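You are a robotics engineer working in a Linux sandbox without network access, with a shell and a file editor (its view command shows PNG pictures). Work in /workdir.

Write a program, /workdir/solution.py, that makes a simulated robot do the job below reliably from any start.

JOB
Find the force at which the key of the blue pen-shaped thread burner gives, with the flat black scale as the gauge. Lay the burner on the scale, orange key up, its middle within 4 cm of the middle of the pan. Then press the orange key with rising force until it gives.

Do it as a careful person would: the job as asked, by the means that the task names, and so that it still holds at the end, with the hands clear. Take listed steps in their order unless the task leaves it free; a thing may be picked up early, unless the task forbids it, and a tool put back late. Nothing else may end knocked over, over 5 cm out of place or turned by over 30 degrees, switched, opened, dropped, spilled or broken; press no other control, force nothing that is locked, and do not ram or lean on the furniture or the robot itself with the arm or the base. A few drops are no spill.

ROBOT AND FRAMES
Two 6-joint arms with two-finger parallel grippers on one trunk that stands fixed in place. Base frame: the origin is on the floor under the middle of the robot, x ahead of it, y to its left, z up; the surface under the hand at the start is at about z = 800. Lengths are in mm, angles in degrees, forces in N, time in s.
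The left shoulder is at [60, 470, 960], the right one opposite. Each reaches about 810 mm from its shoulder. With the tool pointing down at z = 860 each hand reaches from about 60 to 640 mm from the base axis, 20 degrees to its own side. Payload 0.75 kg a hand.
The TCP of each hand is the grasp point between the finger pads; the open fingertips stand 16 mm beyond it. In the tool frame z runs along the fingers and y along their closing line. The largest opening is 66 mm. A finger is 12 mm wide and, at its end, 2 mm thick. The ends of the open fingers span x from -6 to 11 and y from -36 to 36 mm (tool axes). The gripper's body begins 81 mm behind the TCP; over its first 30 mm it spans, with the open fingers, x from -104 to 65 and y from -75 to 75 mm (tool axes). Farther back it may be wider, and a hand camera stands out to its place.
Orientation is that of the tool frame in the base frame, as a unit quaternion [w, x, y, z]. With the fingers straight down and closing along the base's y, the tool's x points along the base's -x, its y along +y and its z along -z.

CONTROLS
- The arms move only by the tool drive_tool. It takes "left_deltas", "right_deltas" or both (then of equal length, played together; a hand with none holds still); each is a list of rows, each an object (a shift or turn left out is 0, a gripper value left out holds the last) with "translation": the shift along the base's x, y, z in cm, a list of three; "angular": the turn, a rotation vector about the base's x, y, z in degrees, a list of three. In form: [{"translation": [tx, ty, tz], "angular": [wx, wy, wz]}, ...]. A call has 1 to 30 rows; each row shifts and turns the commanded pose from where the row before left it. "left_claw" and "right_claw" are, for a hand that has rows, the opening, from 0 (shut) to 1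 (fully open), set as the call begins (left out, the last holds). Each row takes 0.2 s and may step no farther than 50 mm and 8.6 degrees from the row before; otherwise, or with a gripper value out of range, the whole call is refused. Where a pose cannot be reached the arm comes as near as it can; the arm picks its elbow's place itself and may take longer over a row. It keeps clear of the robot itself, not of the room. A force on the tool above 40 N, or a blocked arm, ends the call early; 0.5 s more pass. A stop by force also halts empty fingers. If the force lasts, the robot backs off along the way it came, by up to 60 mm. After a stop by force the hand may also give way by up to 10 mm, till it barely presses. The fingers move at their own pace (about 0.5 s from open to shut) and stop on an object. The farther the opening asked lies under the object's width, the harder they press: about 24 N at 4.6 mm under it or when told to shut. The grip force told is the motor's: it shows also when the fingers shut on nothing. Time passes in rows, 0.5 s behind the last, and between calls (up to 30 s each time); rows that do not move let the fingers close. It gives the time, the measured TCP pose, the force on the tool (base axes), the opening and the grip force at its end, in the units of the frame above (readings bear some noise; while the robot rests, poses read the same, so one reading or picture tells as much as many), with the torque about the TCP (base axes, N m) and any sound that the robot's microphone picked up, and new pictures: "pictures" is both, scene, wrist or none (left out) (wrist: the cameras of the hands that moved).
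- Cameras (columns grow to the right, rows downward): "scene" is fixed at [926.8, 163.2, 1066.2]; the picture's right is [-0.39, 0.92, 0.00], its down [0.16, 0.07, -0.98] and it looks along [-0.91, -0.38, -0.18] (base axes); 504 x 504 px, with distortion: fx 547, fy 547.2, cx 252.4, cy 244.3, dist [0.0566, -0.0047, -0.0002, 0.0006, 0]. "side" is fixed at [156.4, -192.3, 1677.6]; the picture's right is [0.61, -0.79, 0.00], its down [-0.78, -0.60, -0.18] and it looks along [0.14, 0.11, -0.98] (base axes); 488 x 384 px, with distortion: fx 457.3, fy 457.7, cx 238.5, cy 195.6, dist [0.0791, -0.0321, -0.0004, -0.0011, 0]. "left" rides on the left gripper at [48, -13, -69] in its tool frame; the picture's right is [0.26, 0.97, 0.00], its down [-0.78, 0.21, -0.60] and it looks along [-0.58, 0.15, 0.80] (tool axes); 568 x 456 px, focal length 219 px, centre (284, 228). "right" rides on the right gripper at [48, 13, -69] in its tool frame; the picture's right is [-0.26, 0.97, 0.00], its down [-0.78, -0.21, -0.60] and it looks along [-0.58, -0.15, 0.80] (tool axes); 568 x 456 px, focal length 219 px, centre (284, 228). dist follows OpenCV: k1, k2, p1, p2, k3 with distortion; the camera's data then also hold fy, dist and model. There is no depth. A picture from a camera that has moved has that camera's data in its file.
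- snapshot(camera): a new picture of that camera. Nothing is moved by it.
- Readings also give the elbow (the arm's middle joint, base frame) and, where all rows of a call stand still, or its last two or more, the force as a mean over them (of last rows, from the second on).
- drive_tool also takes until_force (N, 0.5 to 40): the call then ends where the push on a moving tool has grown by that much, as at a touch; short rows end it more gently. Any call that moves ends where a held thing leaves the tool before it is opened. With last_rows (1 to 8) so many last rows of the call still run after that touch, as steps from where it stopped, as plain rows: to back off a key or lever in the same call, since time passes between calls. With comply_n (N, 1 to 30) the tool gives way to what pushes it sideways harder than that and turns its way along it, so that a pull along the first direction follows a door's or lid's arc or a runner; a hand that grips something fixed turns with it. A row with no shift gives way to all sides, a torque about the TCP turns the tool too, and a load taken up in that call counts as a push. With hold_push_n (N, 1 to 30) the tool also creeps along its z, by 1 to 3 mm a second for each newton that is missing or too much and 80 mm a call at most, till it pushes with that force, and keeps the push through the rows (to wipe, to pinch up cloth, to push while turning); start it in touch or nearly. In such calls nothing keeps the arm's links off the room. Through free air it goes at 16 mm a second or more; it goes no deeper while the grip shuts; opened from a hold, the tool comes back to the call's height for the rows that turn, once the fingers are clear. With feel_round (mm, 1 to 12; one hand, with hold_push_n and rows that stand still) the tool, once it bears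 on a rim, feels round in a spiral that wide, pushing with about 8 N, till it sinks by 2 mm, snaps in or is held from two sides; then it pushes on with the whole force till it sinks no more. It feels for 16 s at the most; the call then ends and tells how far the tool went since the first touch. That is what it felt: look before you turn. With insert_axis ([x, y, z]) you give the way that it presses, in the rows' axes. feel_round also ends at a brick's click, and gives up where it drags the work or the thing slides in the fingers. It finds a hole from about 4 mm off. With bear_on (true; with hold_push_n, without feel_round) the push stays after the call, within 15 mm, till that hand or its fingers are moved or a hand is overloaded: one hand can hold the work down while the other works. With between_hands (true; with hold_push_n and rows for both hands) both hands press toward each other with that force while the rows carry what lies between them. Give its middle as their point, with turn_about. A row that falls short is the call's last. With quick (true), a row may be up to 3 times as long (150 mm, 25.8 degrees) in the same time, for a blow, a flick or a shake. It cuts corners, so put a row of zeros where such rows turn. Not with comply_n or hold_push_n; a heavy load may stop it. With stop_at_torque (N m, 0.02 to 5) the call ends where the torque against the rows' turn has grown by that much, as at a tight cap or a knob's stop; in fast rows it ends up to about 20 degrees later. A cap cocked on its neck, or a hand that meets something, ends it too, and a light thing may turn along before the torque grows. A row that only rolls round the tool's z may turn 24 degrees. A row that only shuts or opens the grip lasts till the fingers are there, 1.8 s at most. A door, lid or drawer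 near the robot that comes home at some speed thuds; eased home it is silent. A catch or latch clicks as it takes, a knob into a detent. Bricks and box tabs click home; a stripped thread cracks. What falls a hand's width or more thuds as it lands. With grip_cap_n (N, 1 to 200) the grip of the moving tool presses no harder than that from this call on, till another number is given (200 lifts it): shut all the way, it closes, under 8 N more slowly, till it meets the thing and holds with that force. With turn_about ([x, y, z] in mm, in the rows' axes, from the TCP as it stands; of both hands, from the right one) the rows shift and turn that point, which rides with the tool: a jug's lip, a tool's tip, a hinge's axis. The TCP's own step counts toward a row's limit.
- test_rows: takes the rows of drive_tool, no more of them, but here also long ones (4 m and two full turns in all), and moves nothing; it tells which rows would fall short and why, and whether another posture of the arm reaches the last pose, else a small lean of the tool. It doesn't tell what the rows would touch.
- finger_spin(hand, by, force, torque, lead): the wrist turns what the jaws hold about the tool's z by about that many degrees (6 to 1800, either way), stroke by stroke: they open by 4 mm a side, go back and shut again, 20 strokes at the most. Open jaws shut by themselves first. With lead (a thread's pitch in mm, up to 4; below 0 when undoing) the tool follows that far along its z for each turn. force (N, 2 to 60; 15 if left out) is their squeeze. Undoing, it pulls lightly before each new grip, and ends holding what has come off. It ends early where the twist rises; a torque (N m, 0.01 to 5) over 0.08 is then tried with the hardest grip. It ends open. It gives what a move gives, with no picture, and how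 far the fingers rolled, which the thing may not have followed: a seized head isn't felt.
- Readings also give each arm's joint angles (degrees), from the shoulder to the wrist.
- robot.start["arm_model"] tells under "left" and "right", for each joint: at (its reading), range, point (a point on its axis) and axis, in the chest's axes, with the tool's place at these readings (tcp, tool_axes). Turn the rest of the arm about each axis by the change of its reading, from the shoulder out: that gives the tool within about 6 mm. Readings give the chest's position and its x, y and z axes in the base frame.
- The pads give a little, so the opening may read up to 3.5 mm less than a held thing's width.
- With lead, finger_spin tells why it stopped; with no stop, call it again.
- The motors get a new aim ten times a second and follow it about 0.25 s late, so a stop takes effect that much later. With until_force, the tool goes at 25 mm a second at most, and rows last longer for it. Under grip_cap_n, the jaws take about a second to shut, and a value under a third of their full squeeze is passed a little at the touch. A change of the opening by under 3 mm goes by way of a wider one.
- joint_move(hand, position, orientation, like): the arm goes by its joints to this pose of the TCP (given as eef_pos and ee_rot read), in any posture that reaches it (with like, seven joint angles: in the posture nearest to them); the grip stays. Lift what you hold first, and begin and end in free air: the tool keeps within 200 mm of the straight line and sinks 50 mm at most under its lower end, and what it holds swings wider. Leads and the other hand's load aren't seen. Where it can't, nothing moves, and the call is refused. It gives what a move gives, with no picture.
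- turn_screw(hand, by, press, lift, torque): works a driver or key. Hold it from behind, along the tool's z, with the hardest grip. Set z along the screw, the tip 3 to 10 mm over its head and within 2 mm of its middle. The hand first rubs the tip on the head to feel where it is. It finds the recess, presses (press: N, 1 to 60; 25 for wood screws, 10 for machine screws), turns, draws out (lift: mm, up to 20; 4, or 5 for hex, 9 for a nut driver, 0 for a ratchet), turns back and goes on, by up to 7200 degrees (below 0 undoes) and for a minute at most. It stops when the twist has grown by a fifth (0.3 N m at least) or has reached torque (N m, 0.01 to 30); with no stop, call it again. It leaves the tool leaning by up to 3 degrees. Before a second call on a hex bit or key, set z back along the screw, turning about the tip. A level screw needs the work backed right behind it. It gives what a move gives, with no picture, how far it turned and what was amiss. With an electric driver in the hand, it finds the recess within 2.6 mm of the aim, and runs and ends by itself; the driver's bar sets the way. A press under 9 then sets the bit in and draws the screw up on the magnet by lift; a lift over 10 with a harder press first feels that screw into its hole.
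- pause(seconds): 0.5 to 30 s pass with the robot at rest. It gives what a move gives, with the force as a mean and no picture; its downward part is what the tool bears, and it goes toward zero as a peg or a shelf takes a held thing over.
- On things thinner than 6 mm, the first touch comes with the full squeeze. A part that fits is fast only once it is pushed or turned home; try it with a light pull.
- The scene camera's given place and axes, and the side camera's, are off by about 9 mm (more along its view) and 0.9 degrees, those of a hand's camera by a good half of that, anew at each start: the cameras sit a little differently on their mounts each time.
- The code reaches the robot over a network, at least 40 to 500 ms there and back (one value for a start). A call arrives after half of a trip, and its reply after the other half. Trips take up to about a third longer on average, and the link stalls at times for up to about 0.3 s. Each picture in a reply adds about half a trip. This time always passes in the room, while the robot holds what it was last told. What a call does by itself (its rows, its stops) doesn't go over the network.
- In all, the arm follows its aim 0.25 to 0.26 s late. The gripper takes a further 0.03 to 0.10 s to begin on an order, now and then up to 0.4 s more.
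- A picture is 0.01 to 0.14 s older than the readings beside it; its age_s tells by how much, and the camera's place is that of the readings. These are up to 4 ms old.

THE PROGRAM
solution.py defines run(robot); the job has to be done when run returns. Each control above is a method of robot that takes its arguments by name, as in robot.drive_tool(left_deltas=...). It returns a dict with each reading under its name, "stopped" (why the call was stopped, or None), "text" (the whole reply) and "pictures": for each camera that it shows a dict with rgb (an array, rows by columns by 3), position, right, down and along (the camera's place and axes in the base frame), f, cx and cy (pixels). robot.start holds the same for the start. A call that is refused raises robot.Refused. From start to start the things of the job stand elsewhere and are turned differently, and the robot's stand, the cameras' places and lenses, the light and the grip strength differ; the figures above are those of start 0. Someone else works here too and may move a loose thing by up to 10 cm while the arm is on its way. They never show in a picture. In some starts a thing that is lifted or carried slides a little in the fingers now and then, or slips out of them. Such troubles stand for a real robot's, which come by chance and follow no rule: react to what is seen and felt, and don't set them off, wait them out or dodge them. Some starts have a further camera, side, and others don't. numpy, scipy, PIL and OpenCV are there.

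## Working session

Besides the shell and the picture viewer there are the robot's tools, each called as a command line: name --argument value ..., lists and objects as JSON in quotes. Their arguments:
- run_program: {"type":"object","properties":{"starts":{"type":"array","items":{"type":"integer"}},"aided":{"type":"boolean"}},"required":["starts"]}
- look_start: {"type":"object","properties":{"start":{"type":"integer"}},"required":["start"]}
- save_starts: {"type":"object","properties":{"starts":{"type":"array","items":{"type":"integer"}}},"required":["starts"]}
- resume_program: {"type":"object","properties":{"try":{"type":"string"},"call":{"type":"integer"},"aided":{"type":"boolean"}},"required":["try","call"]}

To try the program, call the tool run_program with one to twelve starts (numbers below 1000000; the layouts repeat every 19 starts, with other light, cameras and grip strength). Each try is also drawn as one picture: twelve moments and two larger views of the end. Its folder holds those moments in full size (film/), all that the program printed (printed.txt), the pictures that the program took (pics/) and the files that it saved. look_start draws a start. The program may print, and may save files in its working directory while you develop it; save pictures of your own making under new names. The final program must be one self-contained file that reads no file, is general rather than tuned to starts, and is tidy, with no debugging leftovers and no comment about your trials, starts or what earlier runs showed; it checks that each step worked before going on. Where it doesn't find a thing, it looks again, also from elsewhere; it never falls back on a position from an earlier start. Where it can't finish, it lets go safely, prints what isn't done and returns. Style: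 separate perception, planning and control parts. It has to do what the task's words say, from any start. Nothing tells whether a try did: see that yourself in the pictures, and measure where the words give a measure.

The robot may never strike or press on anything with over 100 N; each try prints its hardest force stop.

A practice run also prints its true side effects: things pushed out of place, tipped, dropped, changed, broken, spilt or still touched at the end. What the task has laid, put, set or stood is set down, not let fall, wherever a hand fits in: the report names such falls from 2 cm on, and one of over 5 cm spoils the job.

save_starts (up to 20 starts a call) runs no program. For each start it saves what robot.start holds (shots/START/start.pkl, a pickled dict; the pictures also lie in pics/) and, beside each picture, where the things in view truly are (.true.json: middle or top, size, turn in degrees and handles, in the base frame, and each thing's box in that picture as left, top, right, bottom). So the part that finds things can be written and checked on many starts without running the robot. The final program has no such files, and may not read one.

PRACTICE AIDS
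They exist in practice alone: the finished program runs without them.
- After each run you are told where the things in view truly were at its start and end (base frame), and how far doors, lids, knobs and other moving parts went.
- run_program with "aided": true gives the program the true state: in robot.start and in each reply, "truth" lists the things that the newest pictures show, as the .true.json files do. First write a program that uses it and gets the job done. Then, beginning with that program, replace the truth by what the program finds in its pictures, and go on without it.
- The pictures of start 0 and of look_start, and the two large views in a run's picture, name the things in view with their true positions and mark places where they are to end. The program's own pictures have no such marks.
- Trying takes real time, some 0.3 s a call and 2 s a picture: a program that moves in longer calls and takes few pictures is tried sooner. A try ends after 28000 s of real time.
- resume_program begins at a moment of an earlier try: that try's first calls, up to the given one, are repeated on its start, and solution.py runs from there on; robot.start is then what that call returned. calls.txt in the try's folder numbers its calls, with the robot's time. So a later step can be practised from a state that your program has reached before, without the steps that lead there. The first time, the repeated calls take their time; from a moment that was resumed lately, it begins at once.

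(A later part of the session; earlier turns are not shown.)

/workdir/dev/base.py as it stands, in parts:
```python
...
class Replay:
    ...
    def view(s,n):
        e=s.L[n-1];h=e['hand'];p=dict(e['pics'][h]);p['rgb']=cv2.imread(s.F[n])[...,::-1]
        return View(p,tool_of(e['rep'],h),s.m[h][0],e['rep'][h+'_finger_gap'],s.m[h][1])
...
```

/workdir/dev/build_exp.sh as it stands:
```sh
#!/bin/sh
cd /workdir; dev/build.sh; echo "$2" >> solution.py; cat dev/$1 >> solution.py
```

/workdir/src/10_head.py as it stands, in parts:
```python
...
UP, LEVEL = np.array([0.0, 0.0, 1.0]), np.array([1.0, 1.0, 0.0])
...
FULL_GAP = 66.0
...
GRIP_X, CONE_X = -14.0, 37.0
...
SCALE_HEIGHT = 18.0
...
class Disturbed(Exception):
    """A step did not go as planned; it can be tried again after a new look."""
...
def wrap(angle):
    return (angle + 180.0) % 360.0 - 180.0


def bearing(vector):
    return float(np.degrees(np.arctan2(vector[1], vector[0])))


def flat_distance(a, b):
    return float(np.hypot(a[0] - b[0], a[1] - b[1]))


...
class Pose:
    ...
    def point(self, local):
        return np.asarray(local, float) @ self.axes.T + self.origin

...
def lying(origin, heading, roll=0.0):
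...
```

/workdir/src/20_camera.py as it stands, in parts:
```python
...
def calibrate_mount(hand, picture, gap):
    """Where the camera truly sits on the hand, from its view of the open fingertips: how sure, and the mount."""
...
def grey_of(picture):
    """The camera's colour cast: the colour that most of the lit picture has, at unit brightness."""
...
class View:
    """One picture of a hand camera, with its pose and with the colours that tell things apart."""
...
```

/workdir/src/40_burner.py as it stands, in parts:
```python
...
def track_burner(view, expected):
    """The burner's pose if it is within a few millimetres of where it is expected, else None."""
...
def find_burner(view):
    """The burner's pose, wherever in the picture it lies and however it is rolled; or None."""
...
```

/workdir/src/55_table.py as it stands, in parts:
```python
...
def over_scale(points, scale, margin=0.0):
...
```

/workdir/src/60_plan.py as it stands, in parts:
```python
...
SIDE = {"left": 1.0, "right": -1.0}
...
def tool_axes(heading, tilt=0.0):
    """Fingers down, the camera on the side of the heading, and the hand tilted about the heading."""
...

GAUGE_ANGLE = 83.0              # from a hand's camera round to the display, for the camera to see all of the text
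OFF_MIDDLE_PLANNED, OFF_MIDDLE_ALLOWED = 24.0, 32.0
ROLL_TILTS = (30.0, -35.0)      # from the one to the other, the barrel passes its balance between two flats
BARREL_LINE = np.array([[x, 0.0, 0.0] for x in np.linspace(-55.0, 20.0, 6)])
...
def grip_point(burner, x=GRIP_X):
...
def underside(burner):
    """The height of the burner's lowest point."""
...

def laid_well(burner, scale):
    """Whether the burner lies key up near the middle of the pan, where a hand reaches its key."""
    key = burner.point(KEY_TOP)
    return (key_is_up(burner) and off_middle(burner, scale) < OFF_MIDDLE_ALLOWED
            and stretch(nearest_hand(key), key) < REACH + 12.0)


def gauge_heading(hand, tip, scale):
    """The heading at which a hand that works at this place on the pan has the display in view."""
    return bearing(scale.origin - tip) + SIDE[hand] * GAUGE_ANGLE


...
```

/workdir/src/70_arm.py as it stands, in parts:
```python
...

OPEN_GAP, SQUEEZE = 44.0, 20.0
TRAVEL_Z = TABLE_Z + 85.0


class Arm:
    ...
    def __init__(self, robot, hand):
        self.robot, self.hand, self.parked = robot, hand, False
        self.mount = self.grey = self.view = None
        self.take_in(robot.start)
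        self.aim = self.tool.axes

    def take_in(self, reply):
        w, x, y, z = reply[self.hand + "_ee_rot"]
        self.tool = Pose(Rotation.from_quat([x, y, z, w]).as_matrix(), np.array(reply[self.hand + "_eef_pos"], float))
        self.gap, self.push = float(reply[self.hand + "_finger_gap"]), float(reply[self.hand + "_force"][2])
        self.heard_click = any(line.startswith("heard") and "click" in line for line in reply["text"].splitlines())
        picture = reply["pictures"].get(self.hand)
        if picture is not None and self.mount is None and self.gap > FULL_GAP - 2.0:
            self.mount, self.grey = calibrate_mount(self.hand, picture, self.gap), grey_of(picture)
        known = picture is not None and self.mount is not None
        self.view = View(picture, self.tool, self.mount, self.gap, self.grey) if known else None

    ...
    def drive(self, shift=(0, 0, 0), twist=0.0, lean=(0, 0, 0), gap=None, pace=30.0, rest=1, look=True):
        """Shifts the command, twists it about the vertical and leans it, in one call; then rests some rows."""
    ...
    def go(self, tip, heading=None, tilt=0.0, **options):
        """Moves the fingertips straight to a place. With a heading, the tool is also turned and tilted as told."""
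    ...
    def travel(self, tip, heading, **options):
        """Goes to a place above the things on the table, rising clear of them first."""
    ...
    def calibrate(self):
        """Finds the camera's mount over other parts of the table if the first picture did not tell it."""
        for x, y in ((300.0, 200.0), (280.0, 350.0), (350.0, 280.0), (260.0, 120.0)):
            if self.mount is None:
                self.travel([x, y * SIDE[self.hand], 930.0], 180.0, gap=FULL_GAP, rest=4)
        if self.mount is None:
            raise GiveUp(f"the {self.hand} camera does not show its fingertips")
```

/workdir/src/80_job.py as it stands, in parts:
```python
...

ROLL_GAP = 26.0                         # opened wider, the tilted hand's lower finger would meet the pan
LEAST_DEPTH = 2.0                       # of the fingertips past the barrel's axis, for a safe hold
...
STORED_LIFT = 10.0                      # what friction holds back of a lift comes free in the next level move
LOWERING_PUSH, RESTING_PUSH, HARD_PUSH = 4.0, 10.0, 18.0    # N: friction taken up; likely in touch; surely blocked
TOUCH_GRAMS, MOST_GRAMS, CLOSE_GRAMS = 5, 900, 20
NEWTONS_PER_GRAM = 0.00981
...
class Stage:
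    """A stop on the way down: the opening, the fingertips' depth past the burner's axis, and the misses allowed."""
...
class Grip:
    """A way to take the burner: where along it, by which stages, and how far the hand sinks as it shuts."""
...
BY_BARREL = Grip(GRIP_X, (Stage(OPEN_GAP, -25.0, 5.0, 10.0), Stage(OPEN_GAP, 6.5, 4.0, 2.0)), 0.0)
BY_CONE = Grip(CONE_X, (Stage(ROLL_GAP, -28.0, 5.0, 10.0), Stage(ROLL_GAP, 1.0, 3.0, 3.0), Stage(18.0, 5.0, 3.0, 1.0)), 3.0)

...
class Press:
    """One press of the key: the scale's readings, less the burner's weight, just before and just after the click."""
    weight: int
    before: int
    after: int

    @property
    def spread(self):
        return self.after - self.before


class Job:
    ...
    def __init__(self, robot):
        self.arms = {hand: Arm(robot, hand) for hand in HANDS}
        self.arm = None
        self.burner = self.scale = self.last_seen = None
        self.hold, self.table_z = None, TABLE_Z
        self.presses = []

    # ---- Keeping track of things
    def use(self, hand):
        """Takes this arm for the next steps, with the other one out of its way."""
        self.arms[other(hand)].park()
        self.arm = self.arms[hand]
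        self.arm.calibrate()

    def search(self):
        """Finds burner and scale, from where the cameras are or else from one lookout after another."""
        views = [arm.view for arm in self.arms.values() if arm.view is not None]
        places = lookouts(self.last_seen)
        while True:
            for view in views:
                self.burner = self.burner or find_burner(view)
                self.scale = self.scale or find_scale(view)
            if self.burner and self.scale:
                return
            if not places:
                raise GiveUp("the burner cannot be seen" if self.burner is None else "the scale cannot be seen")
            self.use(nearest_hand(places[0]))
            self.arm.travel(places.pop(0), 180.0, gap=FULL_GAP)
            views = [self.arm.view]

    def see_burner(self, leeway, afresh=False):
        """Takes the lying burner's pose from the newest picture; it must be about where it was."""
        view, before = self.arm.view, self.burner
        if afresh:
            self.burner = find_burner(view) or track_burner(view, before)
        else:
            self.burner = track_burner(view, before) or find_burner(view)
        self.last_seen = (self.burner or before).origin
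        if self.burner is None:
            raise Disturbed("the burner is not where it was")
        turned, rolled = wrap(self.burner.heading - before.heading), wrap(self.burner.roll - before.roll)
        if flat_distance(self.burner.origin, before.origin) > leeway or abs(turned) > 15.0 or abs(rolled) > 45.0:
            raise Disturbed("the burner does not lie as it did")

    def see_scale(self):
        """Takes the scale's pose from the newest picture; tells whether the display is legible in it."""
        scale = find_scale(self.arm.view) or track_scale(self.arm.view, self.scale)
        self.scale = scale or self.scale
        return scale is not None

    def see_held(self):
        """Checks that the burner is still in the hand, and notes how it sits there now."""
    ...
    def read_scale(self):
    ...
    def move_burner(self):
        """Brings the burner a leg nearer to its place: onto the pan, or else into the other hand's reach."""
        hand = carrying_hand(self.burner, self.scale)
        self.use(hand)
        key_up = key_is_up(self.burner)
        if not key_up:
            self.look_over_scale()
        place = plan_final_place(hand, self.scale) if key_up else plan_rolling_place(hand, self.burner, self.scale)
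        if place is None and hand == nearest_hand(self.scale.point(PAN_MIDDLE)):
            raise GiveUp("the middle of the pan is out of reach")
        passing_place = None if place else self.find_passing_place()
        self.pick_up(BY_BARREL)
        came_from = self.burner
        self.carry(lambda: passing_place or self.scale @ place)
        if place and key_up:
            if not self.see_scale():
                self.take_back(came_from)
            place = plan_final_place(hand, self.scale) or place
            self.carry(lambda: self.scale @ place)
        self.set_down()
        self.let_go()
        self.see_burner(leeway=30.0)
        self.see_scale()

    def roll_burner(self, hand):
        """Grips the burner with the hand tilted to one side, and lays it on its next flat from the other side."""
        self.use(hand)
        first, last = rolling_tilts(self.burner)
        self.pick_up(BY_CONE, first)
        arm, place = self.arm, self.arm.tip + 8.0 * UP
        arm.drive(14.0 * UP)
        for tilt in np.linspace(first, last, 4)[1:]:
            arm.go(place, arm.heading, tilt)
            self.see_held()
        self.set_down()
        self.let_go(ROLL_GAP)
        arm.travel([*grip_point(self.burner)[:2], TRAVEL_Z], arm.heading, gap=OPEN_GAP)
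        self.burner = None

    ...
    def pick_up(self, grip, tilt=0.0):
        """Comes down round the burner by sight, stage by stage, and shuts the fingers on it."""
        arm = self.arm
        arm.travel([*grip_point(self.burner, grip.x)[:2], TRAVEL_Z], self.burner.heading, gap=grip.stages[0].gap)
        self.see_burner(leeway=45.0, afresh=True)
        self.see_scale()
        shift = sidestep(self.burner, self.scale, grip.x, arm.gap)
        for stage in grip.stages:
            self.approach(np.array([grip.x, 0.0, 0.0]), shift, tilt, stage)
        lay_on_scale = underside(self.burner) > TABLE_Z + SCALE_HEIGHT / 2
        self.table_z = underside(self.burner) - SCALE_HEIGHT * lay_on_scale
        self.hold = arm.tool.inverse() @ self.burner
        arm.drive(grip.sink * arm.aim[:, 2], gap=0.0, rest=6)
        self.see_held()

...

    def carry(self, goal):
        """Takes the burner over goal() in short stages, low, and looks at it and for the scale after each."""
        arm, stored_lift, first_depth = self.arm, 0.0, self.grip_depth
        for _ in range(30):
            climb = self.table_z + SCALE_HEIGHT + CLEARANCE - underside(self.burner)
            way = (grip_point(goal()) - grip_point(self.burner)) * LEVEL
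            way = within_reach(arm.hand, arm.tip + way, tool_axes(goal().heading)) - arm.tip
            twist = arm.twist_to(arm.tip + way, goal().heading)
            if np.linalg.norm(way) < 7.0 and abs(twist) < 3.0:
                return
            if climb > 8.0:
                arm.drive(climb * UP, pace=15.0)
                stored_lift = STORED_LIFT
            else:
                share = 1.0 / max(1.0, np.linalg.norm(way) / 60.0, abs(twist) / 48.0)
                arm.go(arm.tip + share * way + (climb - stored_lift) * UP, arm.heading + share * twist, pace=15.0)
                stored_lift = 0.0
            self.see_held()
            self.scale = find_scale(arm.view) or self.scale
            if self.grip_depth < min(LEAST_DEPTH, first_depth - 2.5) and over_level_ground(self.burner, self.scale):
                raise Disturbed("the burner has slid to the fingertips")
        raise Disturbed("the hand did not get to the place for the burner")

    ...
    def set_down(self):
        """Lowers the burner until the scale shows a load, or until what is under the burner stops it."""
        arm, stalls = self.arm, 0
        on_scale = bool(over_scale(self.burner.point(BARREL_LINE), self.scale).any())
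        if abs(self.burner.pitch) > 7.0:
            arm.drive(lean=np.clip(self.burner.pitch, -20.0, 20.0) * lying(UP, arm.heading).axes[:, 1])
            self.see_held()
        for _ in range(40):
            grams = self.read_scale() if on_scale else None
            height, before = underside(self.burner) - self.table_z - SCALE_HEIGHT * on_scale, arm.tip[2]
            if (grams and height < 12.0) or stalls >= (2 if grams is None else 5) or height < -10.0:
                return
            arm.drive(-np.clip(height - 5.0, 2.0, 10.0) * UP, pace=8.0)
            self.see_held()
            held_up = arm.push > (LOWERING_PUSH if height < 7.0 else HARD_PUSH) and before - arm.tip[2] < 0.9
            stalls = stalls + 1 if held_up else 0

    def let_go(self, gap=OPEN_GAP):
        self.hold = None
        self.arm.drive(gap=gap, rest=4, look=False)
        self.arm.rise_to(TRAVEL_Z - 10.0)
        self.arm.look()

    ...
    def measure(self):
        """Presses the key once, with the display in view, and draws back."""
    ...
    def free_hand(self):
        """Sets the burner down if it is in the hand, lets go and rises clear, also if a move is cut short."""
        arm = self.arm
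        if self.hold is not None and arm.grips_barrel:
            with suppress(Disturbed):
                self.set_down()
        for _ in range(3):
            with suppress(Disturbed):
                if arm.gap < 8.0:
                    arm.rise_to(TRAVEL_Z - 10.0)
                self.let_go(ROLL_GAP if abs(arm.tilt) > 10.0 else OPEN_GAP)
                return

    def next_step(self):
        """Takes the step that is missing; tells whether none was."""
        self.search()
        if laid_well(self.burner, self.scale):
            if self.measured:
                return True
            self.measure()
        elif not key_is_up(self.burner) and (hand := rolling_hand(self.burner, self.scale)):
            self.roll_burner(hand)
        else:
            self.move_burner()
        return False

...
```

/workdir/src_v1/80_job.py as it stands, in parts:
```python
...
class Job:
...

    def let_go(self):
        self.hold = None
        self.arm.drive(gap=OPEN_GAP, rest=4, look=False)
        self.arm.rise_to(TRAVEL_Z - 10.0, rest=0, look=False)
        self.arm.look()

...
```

```bash
cd /workdir && python - <<'E'
def sub(f,a,b):
    s=open(f).read(); assert s.count(a)==1,(f,a,s.count(a)); open(f,'w').write(s.replace(a,b))
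def between(f,a,b,new):
    s=open(f).read(); i=s.index(a); j=s.index(b,i); open(f,'w').write(s[:i]+new+s[j:])
J='src/80_job.py'; P='src/60_plan.py'; A='src/70_arm.py'
# calibration
sub(A,'''OPEN_GAP, SQUEEZE = 44.0, 20.0
''','''OPEN_GAP, SQUEEZE = 44.0, 20.0
MOUNT_LIKELY, MOUNT_SURE = 0.75, 0.9    # shares of the fingertips' outline that the camera's mount explains
''')
sub(A,'''        self.mount = self.grey = self.view = None
''','''        self.mount_fit, self.mount, self.grey, self.view = 0.0, None, None, None
''')
between(A,'        if picture is not None and self.mount is None','    @property\n    def tip','''        if picture is not None and self.mount_fit < MOUNT_SURE and self.gap > FULL_GAP - 2.0:
            fit, mount = calibrate_mount(self.hand, picture, self.gap)
            if fit > self.mount_fit:
                self.mount_fit, self.mount, self.grey = fit, mount, grey_of(picture)
        known = picture is not None and self.mount_fit > MOUNT_LIKELY
        self.view = View(picture, self.tool, self.mount, self.gap, self.grey) if known else None

''')
sub(A,'''            if self.mount is None:
                self.travel''','''            if self.mount_fit < MOUNT_SURE:
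                self.travel''')
sub(A,'''        if self.mount is None:
            raise''','''        if self.mount_fit <= MOUNT_LIKELY:
            raise''')
sub(A,'if the first picture did not tell it','if the first picture left a doubt')
# gauge angle
sub(P,'''GAUGE_ANGLE = 83.0              # from a hand's camera round to the display, for the camera to see all of the text
OFF_MIDDLE_PLANNED, OFF_MIDDLE_ALLOWED = 24.0, 32.0
''','''OFF_MIDDLE_PLANNED, OFF_MIDDLE_ALLOWED = 24.0, 30.0
''')
sub(P,'''    """The heading at which a hand that works at this place on the pan has the display in view."""
    return bearing(scale.origin - tip) + SIDE[hand] * GAUGE_ANGLE
''','''    """The heading at which a hand at this place on the pan sees the display, between finger and picture's edge."""
    angle = np.interp(flat_distance(scale.origin, tip), (60.0, 100.0, 135.0), (60.0, 81.0, 91.0))
    return bearing(scale.origin - tip) + SIDE[hand] * angle
''')
sub(P,'''def laid_well(burner, scale):''','''def lies_as(burner, before, leeway):
    return (flat_distance(burner.origin, before.origin) < leeway and abs(wrap(burner.heading - before.heading)) < 15.0
            and abs(wrap(burner.roll - before.roll)) < 45.0)


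def laid_well(burner, scale):''')
between(J,'        if afresh:\n','    def see_scale','''        tracked = track_burner(view, before)
        if tracked and lies_as(tracked, before, leeway) and not afresh:
            self.burner = tracked
        else:
            self.burner = find_burner(view) or tracked
        self.last_seen = (self.burner or before).origin
        if self.burner is None or not lies_as(self.burner, before, leeway):
            raise Disturbed("the burner does not lie as it did")

''')
sub(J,'''        arm.travel([*grip_point(self.burner, grip.x)[:2], TRAVEL_Z], self.burner.heading, gap=grip.stages[0].gap)
''','''        arm.travel([*grip_point(self.burner)[:2], TRAVEL_Z], self.burner.heading, gap=OPEN_GAP)
''')
sub(J,'grip.x, arm.gap)','grip.x, grip.stages[-1].gap)')
between(J,'''        arm = self.arm
        for _ in range(7):''','    def carry','''        arm = self.arm
        if arm.gap > stage.gap + 4.0:
            arm.drive(gap=stage.gap, rest=3)
            self.see_burner(leeway=15.0)
        for _ in range(7):
            axes = tool_axes(self.burner.heading, tilt)
            goal = self.burner.point(spot) + shift + stage.depth * axes[:, 2]
            miss = (goal - arm.tip) @ axes
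            landed = arm.push > RESTING_PUSH and stage.depth - miss[2] > LEAST_DEPTH
            if np.linalg.norm(miss[:2]) < stage.aside and (miss[2] < stage.short or landed):
                return
            if arm.push > HARD_PUSH:
                raise Disturbed("a finger has come down on something")
            arm.go(goal, self.burner.heading, tilt, pace=12.0)
            self.see_burner(leeway=20.0)
        raise Disturbed("the fingers did not get round the burner")

''')
sub(J,'''LOWERING_PUSH, RESTING_PUSH, HARD_PUSH = 4.0, 10.0, 18.0    # N: friction taken up; likely in touch; surely blocked
''','''RESTING_PUSH, HARD_PUSH = 9.5, 18.0     # N: more than the joints' friction explains; surely blocked
''')
between(J,'        arm, stalls = self.arm, 0\n','    def let_go','''        arm, on_scale = self.arm, bool(over_scale(self.burner.point(BARREL_LINE), self.scale).any())
        if abs(self.burner.pitch) > 7.0:
            arm.drive(lean=np.clip(self.burner.pitch, -20.0, 20.0) * lying(UP, arm.heading).axes[:, 1])
            self.see_held()
        for _ in range(40):
            grams = self.read_scale() if on_scale else None
            height = underside(self.burner) - self.table_z - SCALE_HEIGHT * on_scale
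            if (grams and height < 20.0) or arm.push > (HARD_PUSH if grams == 0 else RESTING_PUSH) or height < -25.0:
                return
            arm.drive(-np.clip(height - 5.0, 2.0, 7.0) * UP, pace=8.0)
            self.see_held()

''')
sub(J,'''        arm, place = self.arm, self.arm.tip + 8.0 * UP
        arm.drive(14.0 * UP)
        for tilt in np.linspace(first, last, 4)[1:]:
            arm.go(place, arm.heading, tilt)
            self.see_held()
''','''        arm, place = self.arm, self.arm.tip + 12.0 * UP
        arm.drive(16.0 * UP)
        for tilt in np.linspace(first, last, 4)[1:]:
            arm.go(place + 8.0 * (arm.push > RESTING_PUSH) * UP, arm.heading, tilt)
            self.see_held()
''')
sub(J,'''        self.let_go(ROLL_GAP)
''','''        self.let_go()
''')
sub(J,'''    def let_go(self, gap=OPEN_GAP):
        self.hold = None
        self.arm.drive(gap=gap, rest=4, look=False)
''','''    def let_go(self):
        self.hold = None
        self.arm.drive(gap=TILTED_GAP if abs(self.arm.tilt) > 10.0 else OPEN_GAP, rest=4, look=False)
''')
sub(J,'''                self.let_go(ROLL_GAP if abs(arm.tilt) > 10.0 else OPEN_GAP)
''','''                self.let_go()
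''')
sub(J,'''ROLL_GAP = 26.0                         # opened wider''','''TILTED_GAP = 24.0                       # opened wider''')
sub(J,'''BY_CONE = Grip(CONE_X, (Stage(ROLL_GAP, -28.0, 5.0, 10.0), Stage(ROLL_GAP, 1.0, 3.0, 3.0), Stage(18.0, 5.0, 3.0, 1.0)), 3.0)''',
'''BY_CONE = Grip(CONE_X, (Stage(TILTED_GAP, -28.0, 5.0, 10.0), Stage(TILTED_GAP, 1.0, 3.0, 3.0),
                        Stage(18.0, 5.0, 3.0, 1.0)), 3.0)''')
# lay anew when measuring keeps failing where it lies
sub(J,'''        self.presses = []
''','''        self.presses, self.tries_here = [], 0
''')
sub(J,'''        if laid_well(self.burner, self.scale):
            if self.measured:
                return True
            self.measure()
''','''        if laid_well(self.burner, self.scale) and self.measured:
            return True
        if laid_well(self.burner, self.scale) and self.tries_here < 3:
            self.tries_here += 1
            self.measure()
''')
sub(J,'''        self.pick_up(BY_BARREL)
        came_from = self.burner
''','''        self.pick_up(BY_BARREL)
        came_from, self.tries_here = self.burner, 0
''')
E
grep -n 'ROLL_GAP\|GAUGE_ANGLE\|LOWERING' src/* ; dev/build_exp.sh exp_roll.py "EXP_ROLLS, EXP_WAY, EXP_STOP, EXP_MAX = 1, 1.0, False, 16"; python dev/t9.py | tail -20 | cut -c1-160
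```

```text
1401 solution.py
[ -38.7  125.6 -128.6] [38.6, 125.4, 128.4]
0 [368.  52.] l: [-6.  0.] h-91 w142 r90 [0 0] h140 0.0s r-90 [0 0] h150 0.0s r: - r90 [-48 -36] h-120 0.1s r-90 [-48 -36] h-120 0.1s
1 [415. 100.] l: [-6.  0.] h-91 w135 r90 [0 0] h150 0.0s r-90 [0 0] h160 0.0s r: - r90 - 0.0s r-90 - 0.0s
2 [368. -37.] l: [-11.1   8.6] h-87 w152 r90 [-36  24] h100 0.1s r-90 [-36  24] h140 0.1s r: [-6.  0.] h91 w-143 r90 [0 0] h-150 0.0s r-90 [0 0] h-140 0.0s
3 [368. -40.] l: [-13.1  12. ] h-85 w154 r90 [-24  36] h130 0.1s r-90 [-24  36] h130 0.1s r: [-6.  0.] h91 w-143 r90 [0 0] h-150 0.0s r-90 [0 0] h-140 0.0s
4 [368. 141.] l: [-6.  0.] h-91 w135 r90 [0 0] h150 0.0s r-90 [0 0] h160 0.0s r: - r90 - 0.0s r-90 - 0.0s
5 [325.  50.] l: [-6.  0.] h-91 w147 r90 [0 0] h150 0.0s r-90 [0 0] h150 0.0s r: [-6.9 -1.8] h90 w-153 r90 [-24 -24] h-120 0.1s r-90 [-24 -24] h-120 0.1s
6 [368. -11.] l: [-6.  0.] h-91 w146 r90 [-12  12] h140 0.1s r-90 [-12  12] h140 0.1s r: [-6.  0.] h91 w-145 r90 [0 0] h-140 0.0s r-90 [0 0] h-120 0.0s
7 [418. 186.] l: [-6.  0.] h-91 w127 r90 [0 0] h150 0.0s r-90 [0 0] h160 0.0s r: - r90 - 0.0s r-90 - 0.0s
8 [368.  41.] l: [-6.  0.] h-91 w143 r90 [0 0] h140 0.0s r-90 [0 0] h150 0.0s r: [-13.1 -12.1] h85 w-154 r90 [-24 -36] h-130 0.1s r-90 [-24 -36] h-130 0.1s
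9 [ 418. -126.] l: - r90 - 0.0s r-90 - 0.0s r: [-6.  0.] h91 w-132 r90 [0 0] h-160 0.0s r-90 [0 0] h-150 0.0s
10 [368.  -5.] l: [-6.  0.] h-91 w146 r90 [-12  12] h120 0.1s r-90 [-12  12] h120 0.1s r: [-6.  0.] h91 w-145 r90 [-12   0] h-130 0.0s r-90 [-12   0] h-130 0.0s
11 [418.  23.] l: [-12.2   7.9] h-88 w143 r90 [ 0 24] h140 0.1s r-90 [ 0 24] h140 0.1s r: - r90 [-48 -36] h-120 0.1s r-90 [-48 -36] h-120 0.1s
12 [408. 100.] l: [-6.  0.] h-91 w135 r90 [0 0] h150 0.0s r-90 [0 0] h160 0.0s r: - r90 - 0.0s r-90 - 0.0s
13 [368. 169.] l: [-6.  0.] h-91 w133 r90 [0 0] h150 0.0s r-90 [0 0] h160 0.0s r: - r90 - 0.0s r-90 - 0.0s
14 [368.  88.] l: [-6.  0.] h-91 w140 r90 [0 0] h150 0.0s r-90 [0 0] h160 0.0s r: - r90 - 0.0s r-90 - 0.0s
15 [368. 220.] l: [-6.  0.] h-91 w127 r90 [0 0] h150 0.0s r-90 [0 0] h-160 0.0s r: - r90 - 0.0s r-90 - 0.0s
16 [366.  50.] l: [-6.  0.] h-91 w143 r90 [0 0] h140 0.0s r-90 [0 0] h150 0.0s r: [-16.  -17.3] h82 w-157 r90 [-36 -36] h-130 0.1s r-90 [-36 -36] h-130 0.1s
17 [368. 163.] l: [-6.  0.] h-91 w133 r90 [0 0] h150 0.0s r-90 [0 0] h160 0.0s r: - r90 - 0.0s r-90 - 0.0s
18 [368. -20.] l: [-6.  0.] h-91 w147 r90 [-12  24] h130 0.1s r-90 [-12  24] h120 0.1s r: [-6.  0.] h91 w-144 r90 [0 0] h-140 0.0s r-90 [0 0] h-140 0.0s
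```

run_program --starts '[69,70,73,74]'

```text
start 69: the program ran to its end; ended at 313 s after 157 calls; force stops 0; side effects: none; picture: runs/014_start69/film.png
truly, at the start (base frame, mm): thread burner middle [270.0, -187.0, 809.0], turned -144.0 degrees; tea scale pan top [408.0, 100.0, 818.0], turned -90.0 degrees; thread burner key middle [258.0, -195.0, 821.0], slid to -0.0 (shut 0.0, open 2.0); tea scale tare button middle [304.0, 45.0, 819.0], slid to -0.0 (shut 0.0, open 2.0); tea scale middle [390.0, 100.0, 809.0], turned -90.0 degrees; first tassel lock tip middle [535.0, -61.0, 841.0], turned to 1.1 degrees (shut -80.0, open 80.0); second tassel lock tip middle [537.0, -69.0, 843.0], turned to 0.1 degrees (shut -80.0, open 80.0); third tassel lock tip middle [536.0, -76.0, 842.0], turned to 0.1 degrees (shut -80.0, open 80.0); fourth tassel lock tip middle [539.0, -83.0, 842.0], turned to 0.0 degrees (shut -80.0, open 80.0); fifth tassel lock tip middle [538.0, -91.0, 840.0], turned to 0.0 degrees (shut -80.0, open 80.0); pencil middle [470.0, -140.0, 804.0], turned -90.0 degrees; first tassel lock middle [569.0, -73.0, 857.0], turned to -0.1 degrees (shut -80.0, open 80.0); second tassel lock middle [569.0, -77.0, 858.0], turned to -0.1 degrees (shut -80.0, open 80.0); third tassel lock middle [568.0, -82.0, 858.0], turned to -0.1 degrees (shut -80.0, open 80.0); fourth tassel lock middle [568.0, -87.0, 858.0], turned to -0.1 degrees (shut -80.0, open 80.0); fifth tassel lock middle [568.0, -91.0, 857.0], turned to -0.1 degrees (shut -80.0, open 80.0)
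truly, at the end (base frame, mm): thread burner middle [423.0, 94.0, 827.0], turned 152.0 degrees; tea scale pan top [408.0, 100.0, 818.0], turned -90.0 degrees; thread burner key middle [410.0, 101.0, 839.0], slid to -0.0 (shut 0.0, open 2.0); filigree pendant middle [543.0, -426.0, 801.0], turned -52.0 degrees; tea cloth middle [563.0, 382.0, 803.0], its own corners [[485.0, 471.0, 804.0], [479.0, 304.0, 803.0], [637.0, 296.0, 803.0], [642.0, 464.0, 803.0]], 100% lying open; yellow paper sheet middle [585.0, -420.0, 800.0], its own corners [[480.0, -272.0, 801.0], [480.0, -568.0, 800.0], [690.0, -568.0, 800.0], [690.0, -272.0, 800.0]], 100% lying open; tea scale middle [390.0, 100.0, 809.0], turned -90.0 degrees; burgundy satin cord middle [592.0, -428.0, 802.0]; pencil middle [470.0, -140.0, 804.0], turned -90.0 degrees; tea spoon middle [560.0, 530.0, 807.0], turned -4.0 degrees; tea scale tare button middle [304.0, 45.0, 819.0], slid to -0.0 (shut 0.0, open 2.0); fifth tassel lock tip middle [538.0, -91.0, 840.0], turned to 0.0 degrees (shut -80.0, open 80.0); fourth tassel lock tip middle [539.0, -83.0, 842.0], turned to 0.0 degrees (shut -80.0, open 80.0); third tassel lock tip middle [536.0, -76.0, 842.0], turned to 0.1 degrees (shut -80.0, open 80.0); fifth tassel lock middle [568.0, -91.0, 857.0], turned to -0.1 degrees (shut -80.0, open 80.0); fourth tassel lock middle [568.0, -87.0, 858.0], turned to -0.1 degrees (shut -80.0, open 80.0)
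truly, parts that move: thread burner key slides from 0 (shut) to 2 (open) mm: -0 at the start, -0 to 1.8 on the way, -0 at the end; tea scale tare button slides from 0 (shut) to 2 (open) mm: -0 at the start, -0 to -0 on the way, -0 at the end; first tassel lock tip turns from -80 (shut) to 80 (open) degrees: 1.1 at the start, 1.1 to 1.1 on the way, 1.1 at the end; second tassel lock tip turns from -80 (shut) to 80 (open) degrees: 0.1 at the start, 0.1 to 0.1 on the way, 0.1 at the end; third tassel lock tip turns from -80 (shut) to 80 (open) degrees: 0.1 at the start, 0.1 to 0.1 on the way, 0.1 at the end; fourth tassel lock tip turns from -80 (shut) to 80 (open) degrees: 0 at the start, 0 to 0 on the way, 0 at the end; fifth tassel lock tip turns from -80 (shut) to 80 (open) degrees: 0 at the start, 0 to 0 on the way, 0 at the end; first tassel lock turns from -80 (shut) to 80 (open) degrees: -0.1 at the start, -0.1 to -0.1 on the way, -0.1 at the end
EXP roll -1 -> -175
step: roll -175 off 10
Looking again, as the burner does not lie as it did.
step: roll -90 off 10
step: roll -1 off 18
step: roll 4 off 14
The key gives at about 1.39 N: between 134 g and 149 g on the scale, on top of the burner's own 48 g.

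start 70: the program ran to its end; ended at 302 s after 170 calls; force stops 0; side effects: none; picture: runs/014_start70/film.png
truly, at the start (base frame, mm): thread burner middle [311.0, -127.0, 809.0], turned 129.0 degrees; tea scale pan top [368.0, 169.0, 818.0], turned -90.0 degrees; thread burner key middle [302.0, -116.0, 821.0], slid to -0.0 (shut 0.0, open 2.0); tea scale tare button middle [264.0, 114.0, 819.0], slid to -0.0 (shut 0.0, open 2.0); tea scale middle [350.0, 169.0, 809.0], turned -90.0 degrees; fifth tassel lock tip middle [538.0, -91.0, 840.0], turned to 0.0 degrees (shut -80.0, open 80.0); fourth tassel lock tip middle [539.0, -84.0, 842.0], turned to 0.0 degrees (shut -80.0, open 80.0); third tassel lock tip middle [536.0, -76.0, 842.0], turned to 0.1 degrees (shut -80.0, open 80.0); pencil middle [430.0, -71.0, 804.0], turned -90.0 degrees; fifth tassel lock middle [568.0, -91.0, 857.0], turned to -0.1 degrees (shut -80.0, open 80.0); fourth tassel lock middle [568.0, -87.0, 858.0], turned to -0.1 degrees (shut -80.0, open 80.0); second tassel lock tip middle [537.0, -69.0, 843.0], turned to 0.1 degrees (shut -80.0, open 80.0); third tassel lock middle [568.0, -82.0, 858.0], turned to -0.1 degrees (shut -80.0, open 80.0); second tassel lock middle [569.0, -78.0, 858.0], turned to -0.1 degrees (shut -80.0, open 80.0); first tassel lock tip middle [535.0, -61.0, 841.0], turned to 1.1 degrees (shut -80.0, open 80.0); first tassel lock middle [569.0, -73.0, 857.0], turned to -0.1 degrees (shut -80.0, open 80.0)
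truly, at the end (base frame, mm): thread burner middle [384.0, 161.0, 827.0], turned 152.0 degrees; tea scale pan top [368.0, 169.0, 818.0], turned -90.0 degrees; thread burner key middle [371.0, 167.0, 839.0], slid to -0.0 (shut 0.0, open 2.0); tea scale middle [350.0, 169.0, 809.0], turned -90.0 degrees; filigree pendant middle [542.0, -426.0, 801.0], turned -52.0 degrees; tea scale tare button middle [264.0, 114.0, 819.0], slid to -0.0 (shut 0.0, open 2.0); yellow paper sheet middle [585.0, -420.0, 800.0], its own corners [[480.0, -272.0, 801.0], [480.0, -569.0, 800.0], [690.0, -569.0, 800.0], [690.0, -272.0, 800.0]], 100% lying open; burgundy satin cord middle [592.0, -428.0, 802.0]; pencil middle [430.0, -71.0, 804.0], turned -90.0 degrees; fifth tassel lock tip middle [538.0, -91.0, 840.0], turned to 0.0 degrees (shut -80.0, open 80.0); fourth tassel lock tip middle [539.0, -84.0, 842.0], turned to 0.0 degrees (shut -80.0, open 80.0); third tassel lock tip middle [536.0, -76.0, 842.0], turned to 0.1 degrees (shut -80.0, open 80.0); fifth tassel lock middle [568.0, -91.0, 857.0], turned to -0.1 degrees (shut -80.0, open 80.0); fourth tassel lock middle [568.0, -87.0, 858.0], turned to -0.1 degrees (shut -80.0, open 80.0); second tassel lock tip middle [537.0, -69.0, 843.0], turned to 0.1 degrees (shut -80.0, open 80.0); third tassel lock middle [568.0, -82.0, 858.0], turned to -0.1 degrees (shut -80.0, open 80.0)
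truly, parts that move: thread burner key slides from 0 (shut) to 2 (open) mm: -0 at the start, -0 to 1.9 on the way, -0 at the end; tea scale tare button slides from 0 (shut) to 2 (open) mm: -0 at the start, -0 to -0 on the way, -0 at the end; fifth tassel lock tip turns from -80 (shut) to 80 (open) degrees: 0 at the start, 0 to 0 on the way, 0 at the end; fourth tassel lock tip turns from -80 (shut) to 80 (open) degrees: 0 at the start, 0 to 0 on the way, 0 at the end; third tassel lock tip turns from -80 (shut) to 80 (open) degrees: 0.1 at the start, 0.1 to 0.1 on the way, 0.1 at the end; fifth tassel lock turns from -80 (shut) to 80 (open) degrees: -0.1 at the start, -0.1 to -0.1 on the way, -0.1 at the end; fourth tassel lock turns from -80 (shut) to 80 (open) degrees: -0.1 at the start, -0.1 to -0.1 on the way, -0.1 at the end; second tassel lock tip turns from -80 (shut) to 80 (open) degrees: 0.1 at the start, 0.1 to 0.1 on the way, 0.1 at the end
EXP roll 1 -> -179
step: roll -179 off 16
Looking again, as the burner does not lie as it did.
step: roll -88 off 16
Looking again, as the left arm was stopped (stopped in row 4 (left hand): the held thing left the tool; the commanded pose is now the measured one).
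step: roll -96 off 11
step: roll 0 off 18
step: roll 9 off 17
The key gives at about 1.40 N: between 140 g and 146 g on the scale, on top of the burner's own 48 g.

start 73: the program ran to its end; ended at 322 s after 172 calls; force stops 0; side effects: none; picture: runs/014_start73/film.png
truly, at the start (base frame, mm): thread burner middle [345.0, -133.0, 809.0], turned 36.0 degrees; tea scale pan top [366.0, 50.0, 818.0], turned -90.0 degrees; thread burner key middle [357.0, -125.0, 821.0], slid to -0.0 (shut 0.0, open 2.0); tea scale middle [348.0, 50.0, 809.0], turned -90.0 degrees; tea scale tare button middle [262.0, -5.0, 819.0], slid to -0.0 (shut 0.0, open 2.0); pencil middle [428.0, -190.0, 804.0], turned -90.0 degrees; fifth tassel lock tip middle [588.0, -141.0, 840.0], turned to 0.0 degrees (shut -80.0, open 80.0); fourth tassel lock tip middle [589.0, -134.0, 842.0], turned to 0.0 degrees (shut -80.0, open 80.0); third tassel lock tip middle [586.0, -126.0, 842.0], turned to 0.1 degrees (shut -80.0, open 80.0); second tassel lock tip middle [587.0, -119.0, 843.0], turned to 0.1 degrees (shut -80.0, open 80.0); first tassel lock tip middle [585.0, -111.0, 841.0], turned to 1.1 degrees (shut -80.0, open 80.0); fifth tassel lock middle [618.0, -141.0, 857.0], turned to -0.1 degrees (shut -80.0, open 80.0); fourth tassel lock middle [618.0, -137.0, 858.0], turned to -0.1 degrees (shut -80.0, open 80.0); third tassel lock middle [618.0, -132.0, 858.0], turned to -0.1 degrees (shut -80.0, open 80.0); tea cup middle [660.0, 45.0, 866.0], turned -90.0 degrees; tassel middle [645.0, -139.0, 858.0], turned to 0.0 degrees (shut -70.0, open 70.0)
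truly, at the end (base frame, mm): thread burner middle [365.0, 47.0, 827.0], turned -90.0 degrees; tea scale pan top [366.0, 50.0, 818.0], turned -90.0 degrees; thread burner key middle [365.0, 32.0, 839.0], slid to -0.0 (shut 0.0, open 2.0); pencil middle [428.0, -190.0, 804.0], turned -90.0 degrees; craft drawer middle [467.0, -450.0, 694.0], slid to 0.0 (shut 0.0, open 320.0); filigree pendant middle [592.0, -476.0, 801.0], turned -52.0 degrees; tea drawer middle [468.0, 350.0, 694.0], slid to 0.0 (shut 0.0, open 320.0); tea cloth middle [613.0, 332.0, 803.0], its own corners [[535.0, 421.0, 804.0], [529.0, 254.0, 803.0], [687.0, 246.0, 803.0], [692.0, 413.0, 803.0]], 100% lying open; tea scale middle [348.0, 50.0, 809.0], turned -90.0 degrees; yellow paper sheet middle [635.0, -470.0, 800.0], its own corners [[530.0, -322.0, 801.0], [530.0, -619.0, 800.0], [740.0, -619.0, 800.0], [740.0, -322.0, 800.0]], 100% lying open; tea spoon middle [610.0, 480.0, 807.0], turned -4.0 degrees; burgundy satin cord middle [642.0, -478.0, 802.0]; fifth tassel lock tip middle [588.0, -141.0, 840.0], turned to 0.0 degrees (shut -80.0, open 80.0); fourth tassel lock tip middle [589.0, -134.0, 842.0], turned to 0.0 degrees (shut -80.0, open 80.0); third tassel lock tip middle [586.0, -126.0, 842.0], turned to 0.1 degrees (shut -80.0, open 80.0); tea scale tare button middle [262.0, -5.0, 819.0], slid to -0.0 (shut 0.0, open 2.0)
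truly, parts that move: thread burner key slides from 0 (shut) to 2 (open) mm: -0 at the start, -0 to 1.9 on the way, -0 at the end; tea scale tare button slides from 0 (shut) to 2 (open) mm: -0 at the start, -0 to -0 on the way, -0 at the end; fifth tassel lock tip turns from -80 (shut) to 80 (open) degrees: 0 at the start, 0 to 0 on the way, 0 at the end; fourth tassel lock tip turns from -80 (shut) to 80 (open) degrees: 0 at the start, 0 to 0 on the way, 0 at the end; third tassel lock tip turns from -80 (shut) to 80 (open) degrees: 0.1 at the start, 0.1 to 0.1 on the way, 0.1 at the end; second tassel lock tip turns from -80 (shut) to 80 (open) degrees: 0.1 at the start, 0.1 to 0.1 on the way, 0.1 at the end; first tassel lock tip turns from -80 (shut) to 80 (open) degrees: 1.1 at the start, 1.1 to 1.1 on the way, 1.1 at the end; fifth tassel lock turns from -80 (shut) to 80 (open) degrees: -0.1 at the start, -0.1 to -0.1 on the way, -0.1 at the end
Looking again, as the right arm was stopped (stopped in row 8 (right hand): the held thing left the tool; the commanded pose is now the measured one).
Looking again, as the burner does not lie as it did.
Looking again, as the right arm was stopped (stopped in row 4 (right hand): the held thing left the tool; the commanded pose is now the measured one).
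EXP roll 1 -> -97
step: roll -97 off 35
step: roll 2 off 41
Looking again, as the burner has slid to the fingertips.
step: roll -0 off 6
step: roll -3 off 4
The key gives at about 1.41 N: between 139 g and 149 g on the scale, on top of the burner's own 48 g.

start 74: the program ran to its end; ended at 278 s after 149 calls; force stops 0; side effects: none; picture: runs/014_start74/film.png
truly, at the start (base frame, mm): thread burner middle [303.0, -91.0, 809.0], turned -122.0 degrees; tea scale pan top [368.0, 163.0, 818.0], turned -90.0 degrees; thread burner key middle [296.0, -104.0, 821.0], slid to -0.0 (shut 0.0, open 2.0); tea scale middle [350.0, 163.0, 809.0], turned -90.0 degrees; tea scale tare button middle [264.0, 108.0, 819.0], slid to -0.0 (shut 0.0, open 2.0); pencil middle [430.0, -77.0, 804.0], turned -90.0 degrees; third tassel lock tip middle [536.0, -76.0, 842.0], turned to 0.1 degrees (shut -80.0, open 80.0); fifth tassel lock tip middle [538.0, -91.0, 840.0], turned to 0.0 degrees (shut -80.0, open 80.0); fourth tassel lock tip middle [539.0, -84.0, 842.0], turned to 0.0 degrees (shut -80.0, open 80.0); second tassel lock tip middle [537.0, -69.0, 843.0], turned to 0.1 degrees (shut -80.0, open 80.0); first tassel lock tip middle [535.0, -61.0, 841.0], turned to 1.1 degrees (shut -80.0, open 80.0); fifth tassel lock middle [568.0, -91.0, 857.0], turned to -0.1 degrees (shut -80.0, open 80.0); fourth tassel lock middle [568.0, -87.0, 858.0], turned to -0.1 degrees (shut -80.0, open 80.0); third tassel lock middle [568.0, -82.0, 858.0], turned to -0.1 degrees (shut -80.0, open 80.0); second tassel lock middle [569.0, -78.0, 858.0], turned to -0.1 degrees (shut -80.0, open 80.0); first tassel lock middle [569.0, -73.0, 857.0], turned to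 -0.1 degrees (shut -80.0, open 80.0)
truly, at the end (base frame, mm): thread burner middle [377.0, 141.0, 827.0], turned 149.0 degrees; tea scale pan top [368.0, 161.0, 818.0], turned -90.0 degrees; thread burner key middle [359.0, 139.0, 827.0], slid to -0.0 (shut 0.0, open 2.0); tea scale middle [350.0, 161.0, 809.0], turned -90.0 degrees; tea cloth middle [563.0, 382.0, 803.0], its own corners [[485.0, 471.0, 804.0], [479.0, 304.0, 803.0], [637.0, 296.0, 803.0], [642.0, 463.0, 803.0]], 100% lying open; filigree pendant middle [542.0, -426.0, 801.0], turned -52.0 degrees; tea scale tare button middle [264.0, 107.0, 819.0], slid to -0.0 (shut 0.0, open 2.0); yellow paper sheet middle [585.0, -420.0, 800.0], its own corners [[480.0, -272.0, 801.0], [480.0, -569.0, 800.0], [690.0, -569.0, 800.0], [690.0, -272.0, 800.0]], 100% lying open; burgundy satin cord middle [592.0, -428.0, 802.0]; pencil middle [430.0, -77.0, 804.0], turned -90.0 degrees; fifth tassel lock tip middle [538.0, -91.0, 840.0], turned to 0.0 degrees (shut -80.0, open 80.0); fourth tassel lock tip middle [539.0, -84.0, 842.0], turned to 0.0 degrees (shut -80.0, open 80.0); third tassel lock tip middle [536.0, -76.0, 842.0], turned to 0.1 degrees (shut -80.0, open 80.0); fifth tassel lock middle [568.0, -91.0, 857.0], turned to -0.1 degrees (shut -80.0, open 80.0); fourth tassel lock middle [568.0, -87.0, 858.0], turned to -0.1 degrees (shut -80.0, open 80.0); second tassel lock tip middle [537.0, -69.0, 843.0], turned to 0.1 degrees (shut -80.0, open 80.0)
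truly, parts that move: thread burner key slides from 0 (shut) to 2 (open) mm: -0 at the start, -0 to -0 on the way, -0 at the end; tea scale tare button slides from 0 (shut) to 2 (open) mm: -0 at the start, -0 to -0 on the way, -0 at the end; third tassel lock tip turns from -80 (shut) to 80 (open) degrees: 0.1 at the start, 0.1 to 0.1 on the way, 0.1 at the end; fifth tassel lock tip turns from -80 (shut) to 80 (open) degrees: 0 at the start, 0 to 0 on the way, 0 at the end; fourth tassel lock tip turns from -80 (shut) to 80 (open) degrees: 0 at the start, 0 to 0 on the way, 0 at the end; second tassel lock tip turns from -80 (shut) to 80 (open) degrees: 0.1 at the start, 0.1 to 0.1 on the way, 0.1 at the end; first tassel lock tip turns from -80 (shut) to 80 (open) degrees: 1.1 at the start, 1.1 to 1.1 on the way, 1.1 at the end; fifth tassel lock turns from -80 (shut) to 80 (open) degrees: -0.1 at the start, -0.1 to -0.1 on the way, -0.1 at the end
Looking again, as the burner does not lie as it did.
Looking again, as the burner does not lie as it did.
Looking again, as the burner does not lie as it did.
Looking again, as the burner does not lie as it did.
Looking again, as the burner does not lie as it did.
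EXP roll -4 -> -178
step: roll -178 off 22
Looking again, as the burner does not lie as it did.
step: roll -93 off 16
Looking again, as the burner does not lie as it did.
step: roll 96 off 22
Looking again, as the burner does not lie as it did.
step: roll -178 off 23
Looking again, as the burner does not lie as it did.
step: roll -93 off 16
Looking again, as the burner does not lie as it did.
step: roll -173 off 21
Looking again, as the burner does not lie as it did.
step: roll -95 off 17
Looking again, as the burner does not lie as it did.
step: roll -174 off 21
Looking again, as the burner does not lie as it did.
Giving up, as exp limit.
Not done: the burner was not seen to lie key up in the middle of the pan.
Not done: the key was not pressed until it gave, so its force is not known.
```

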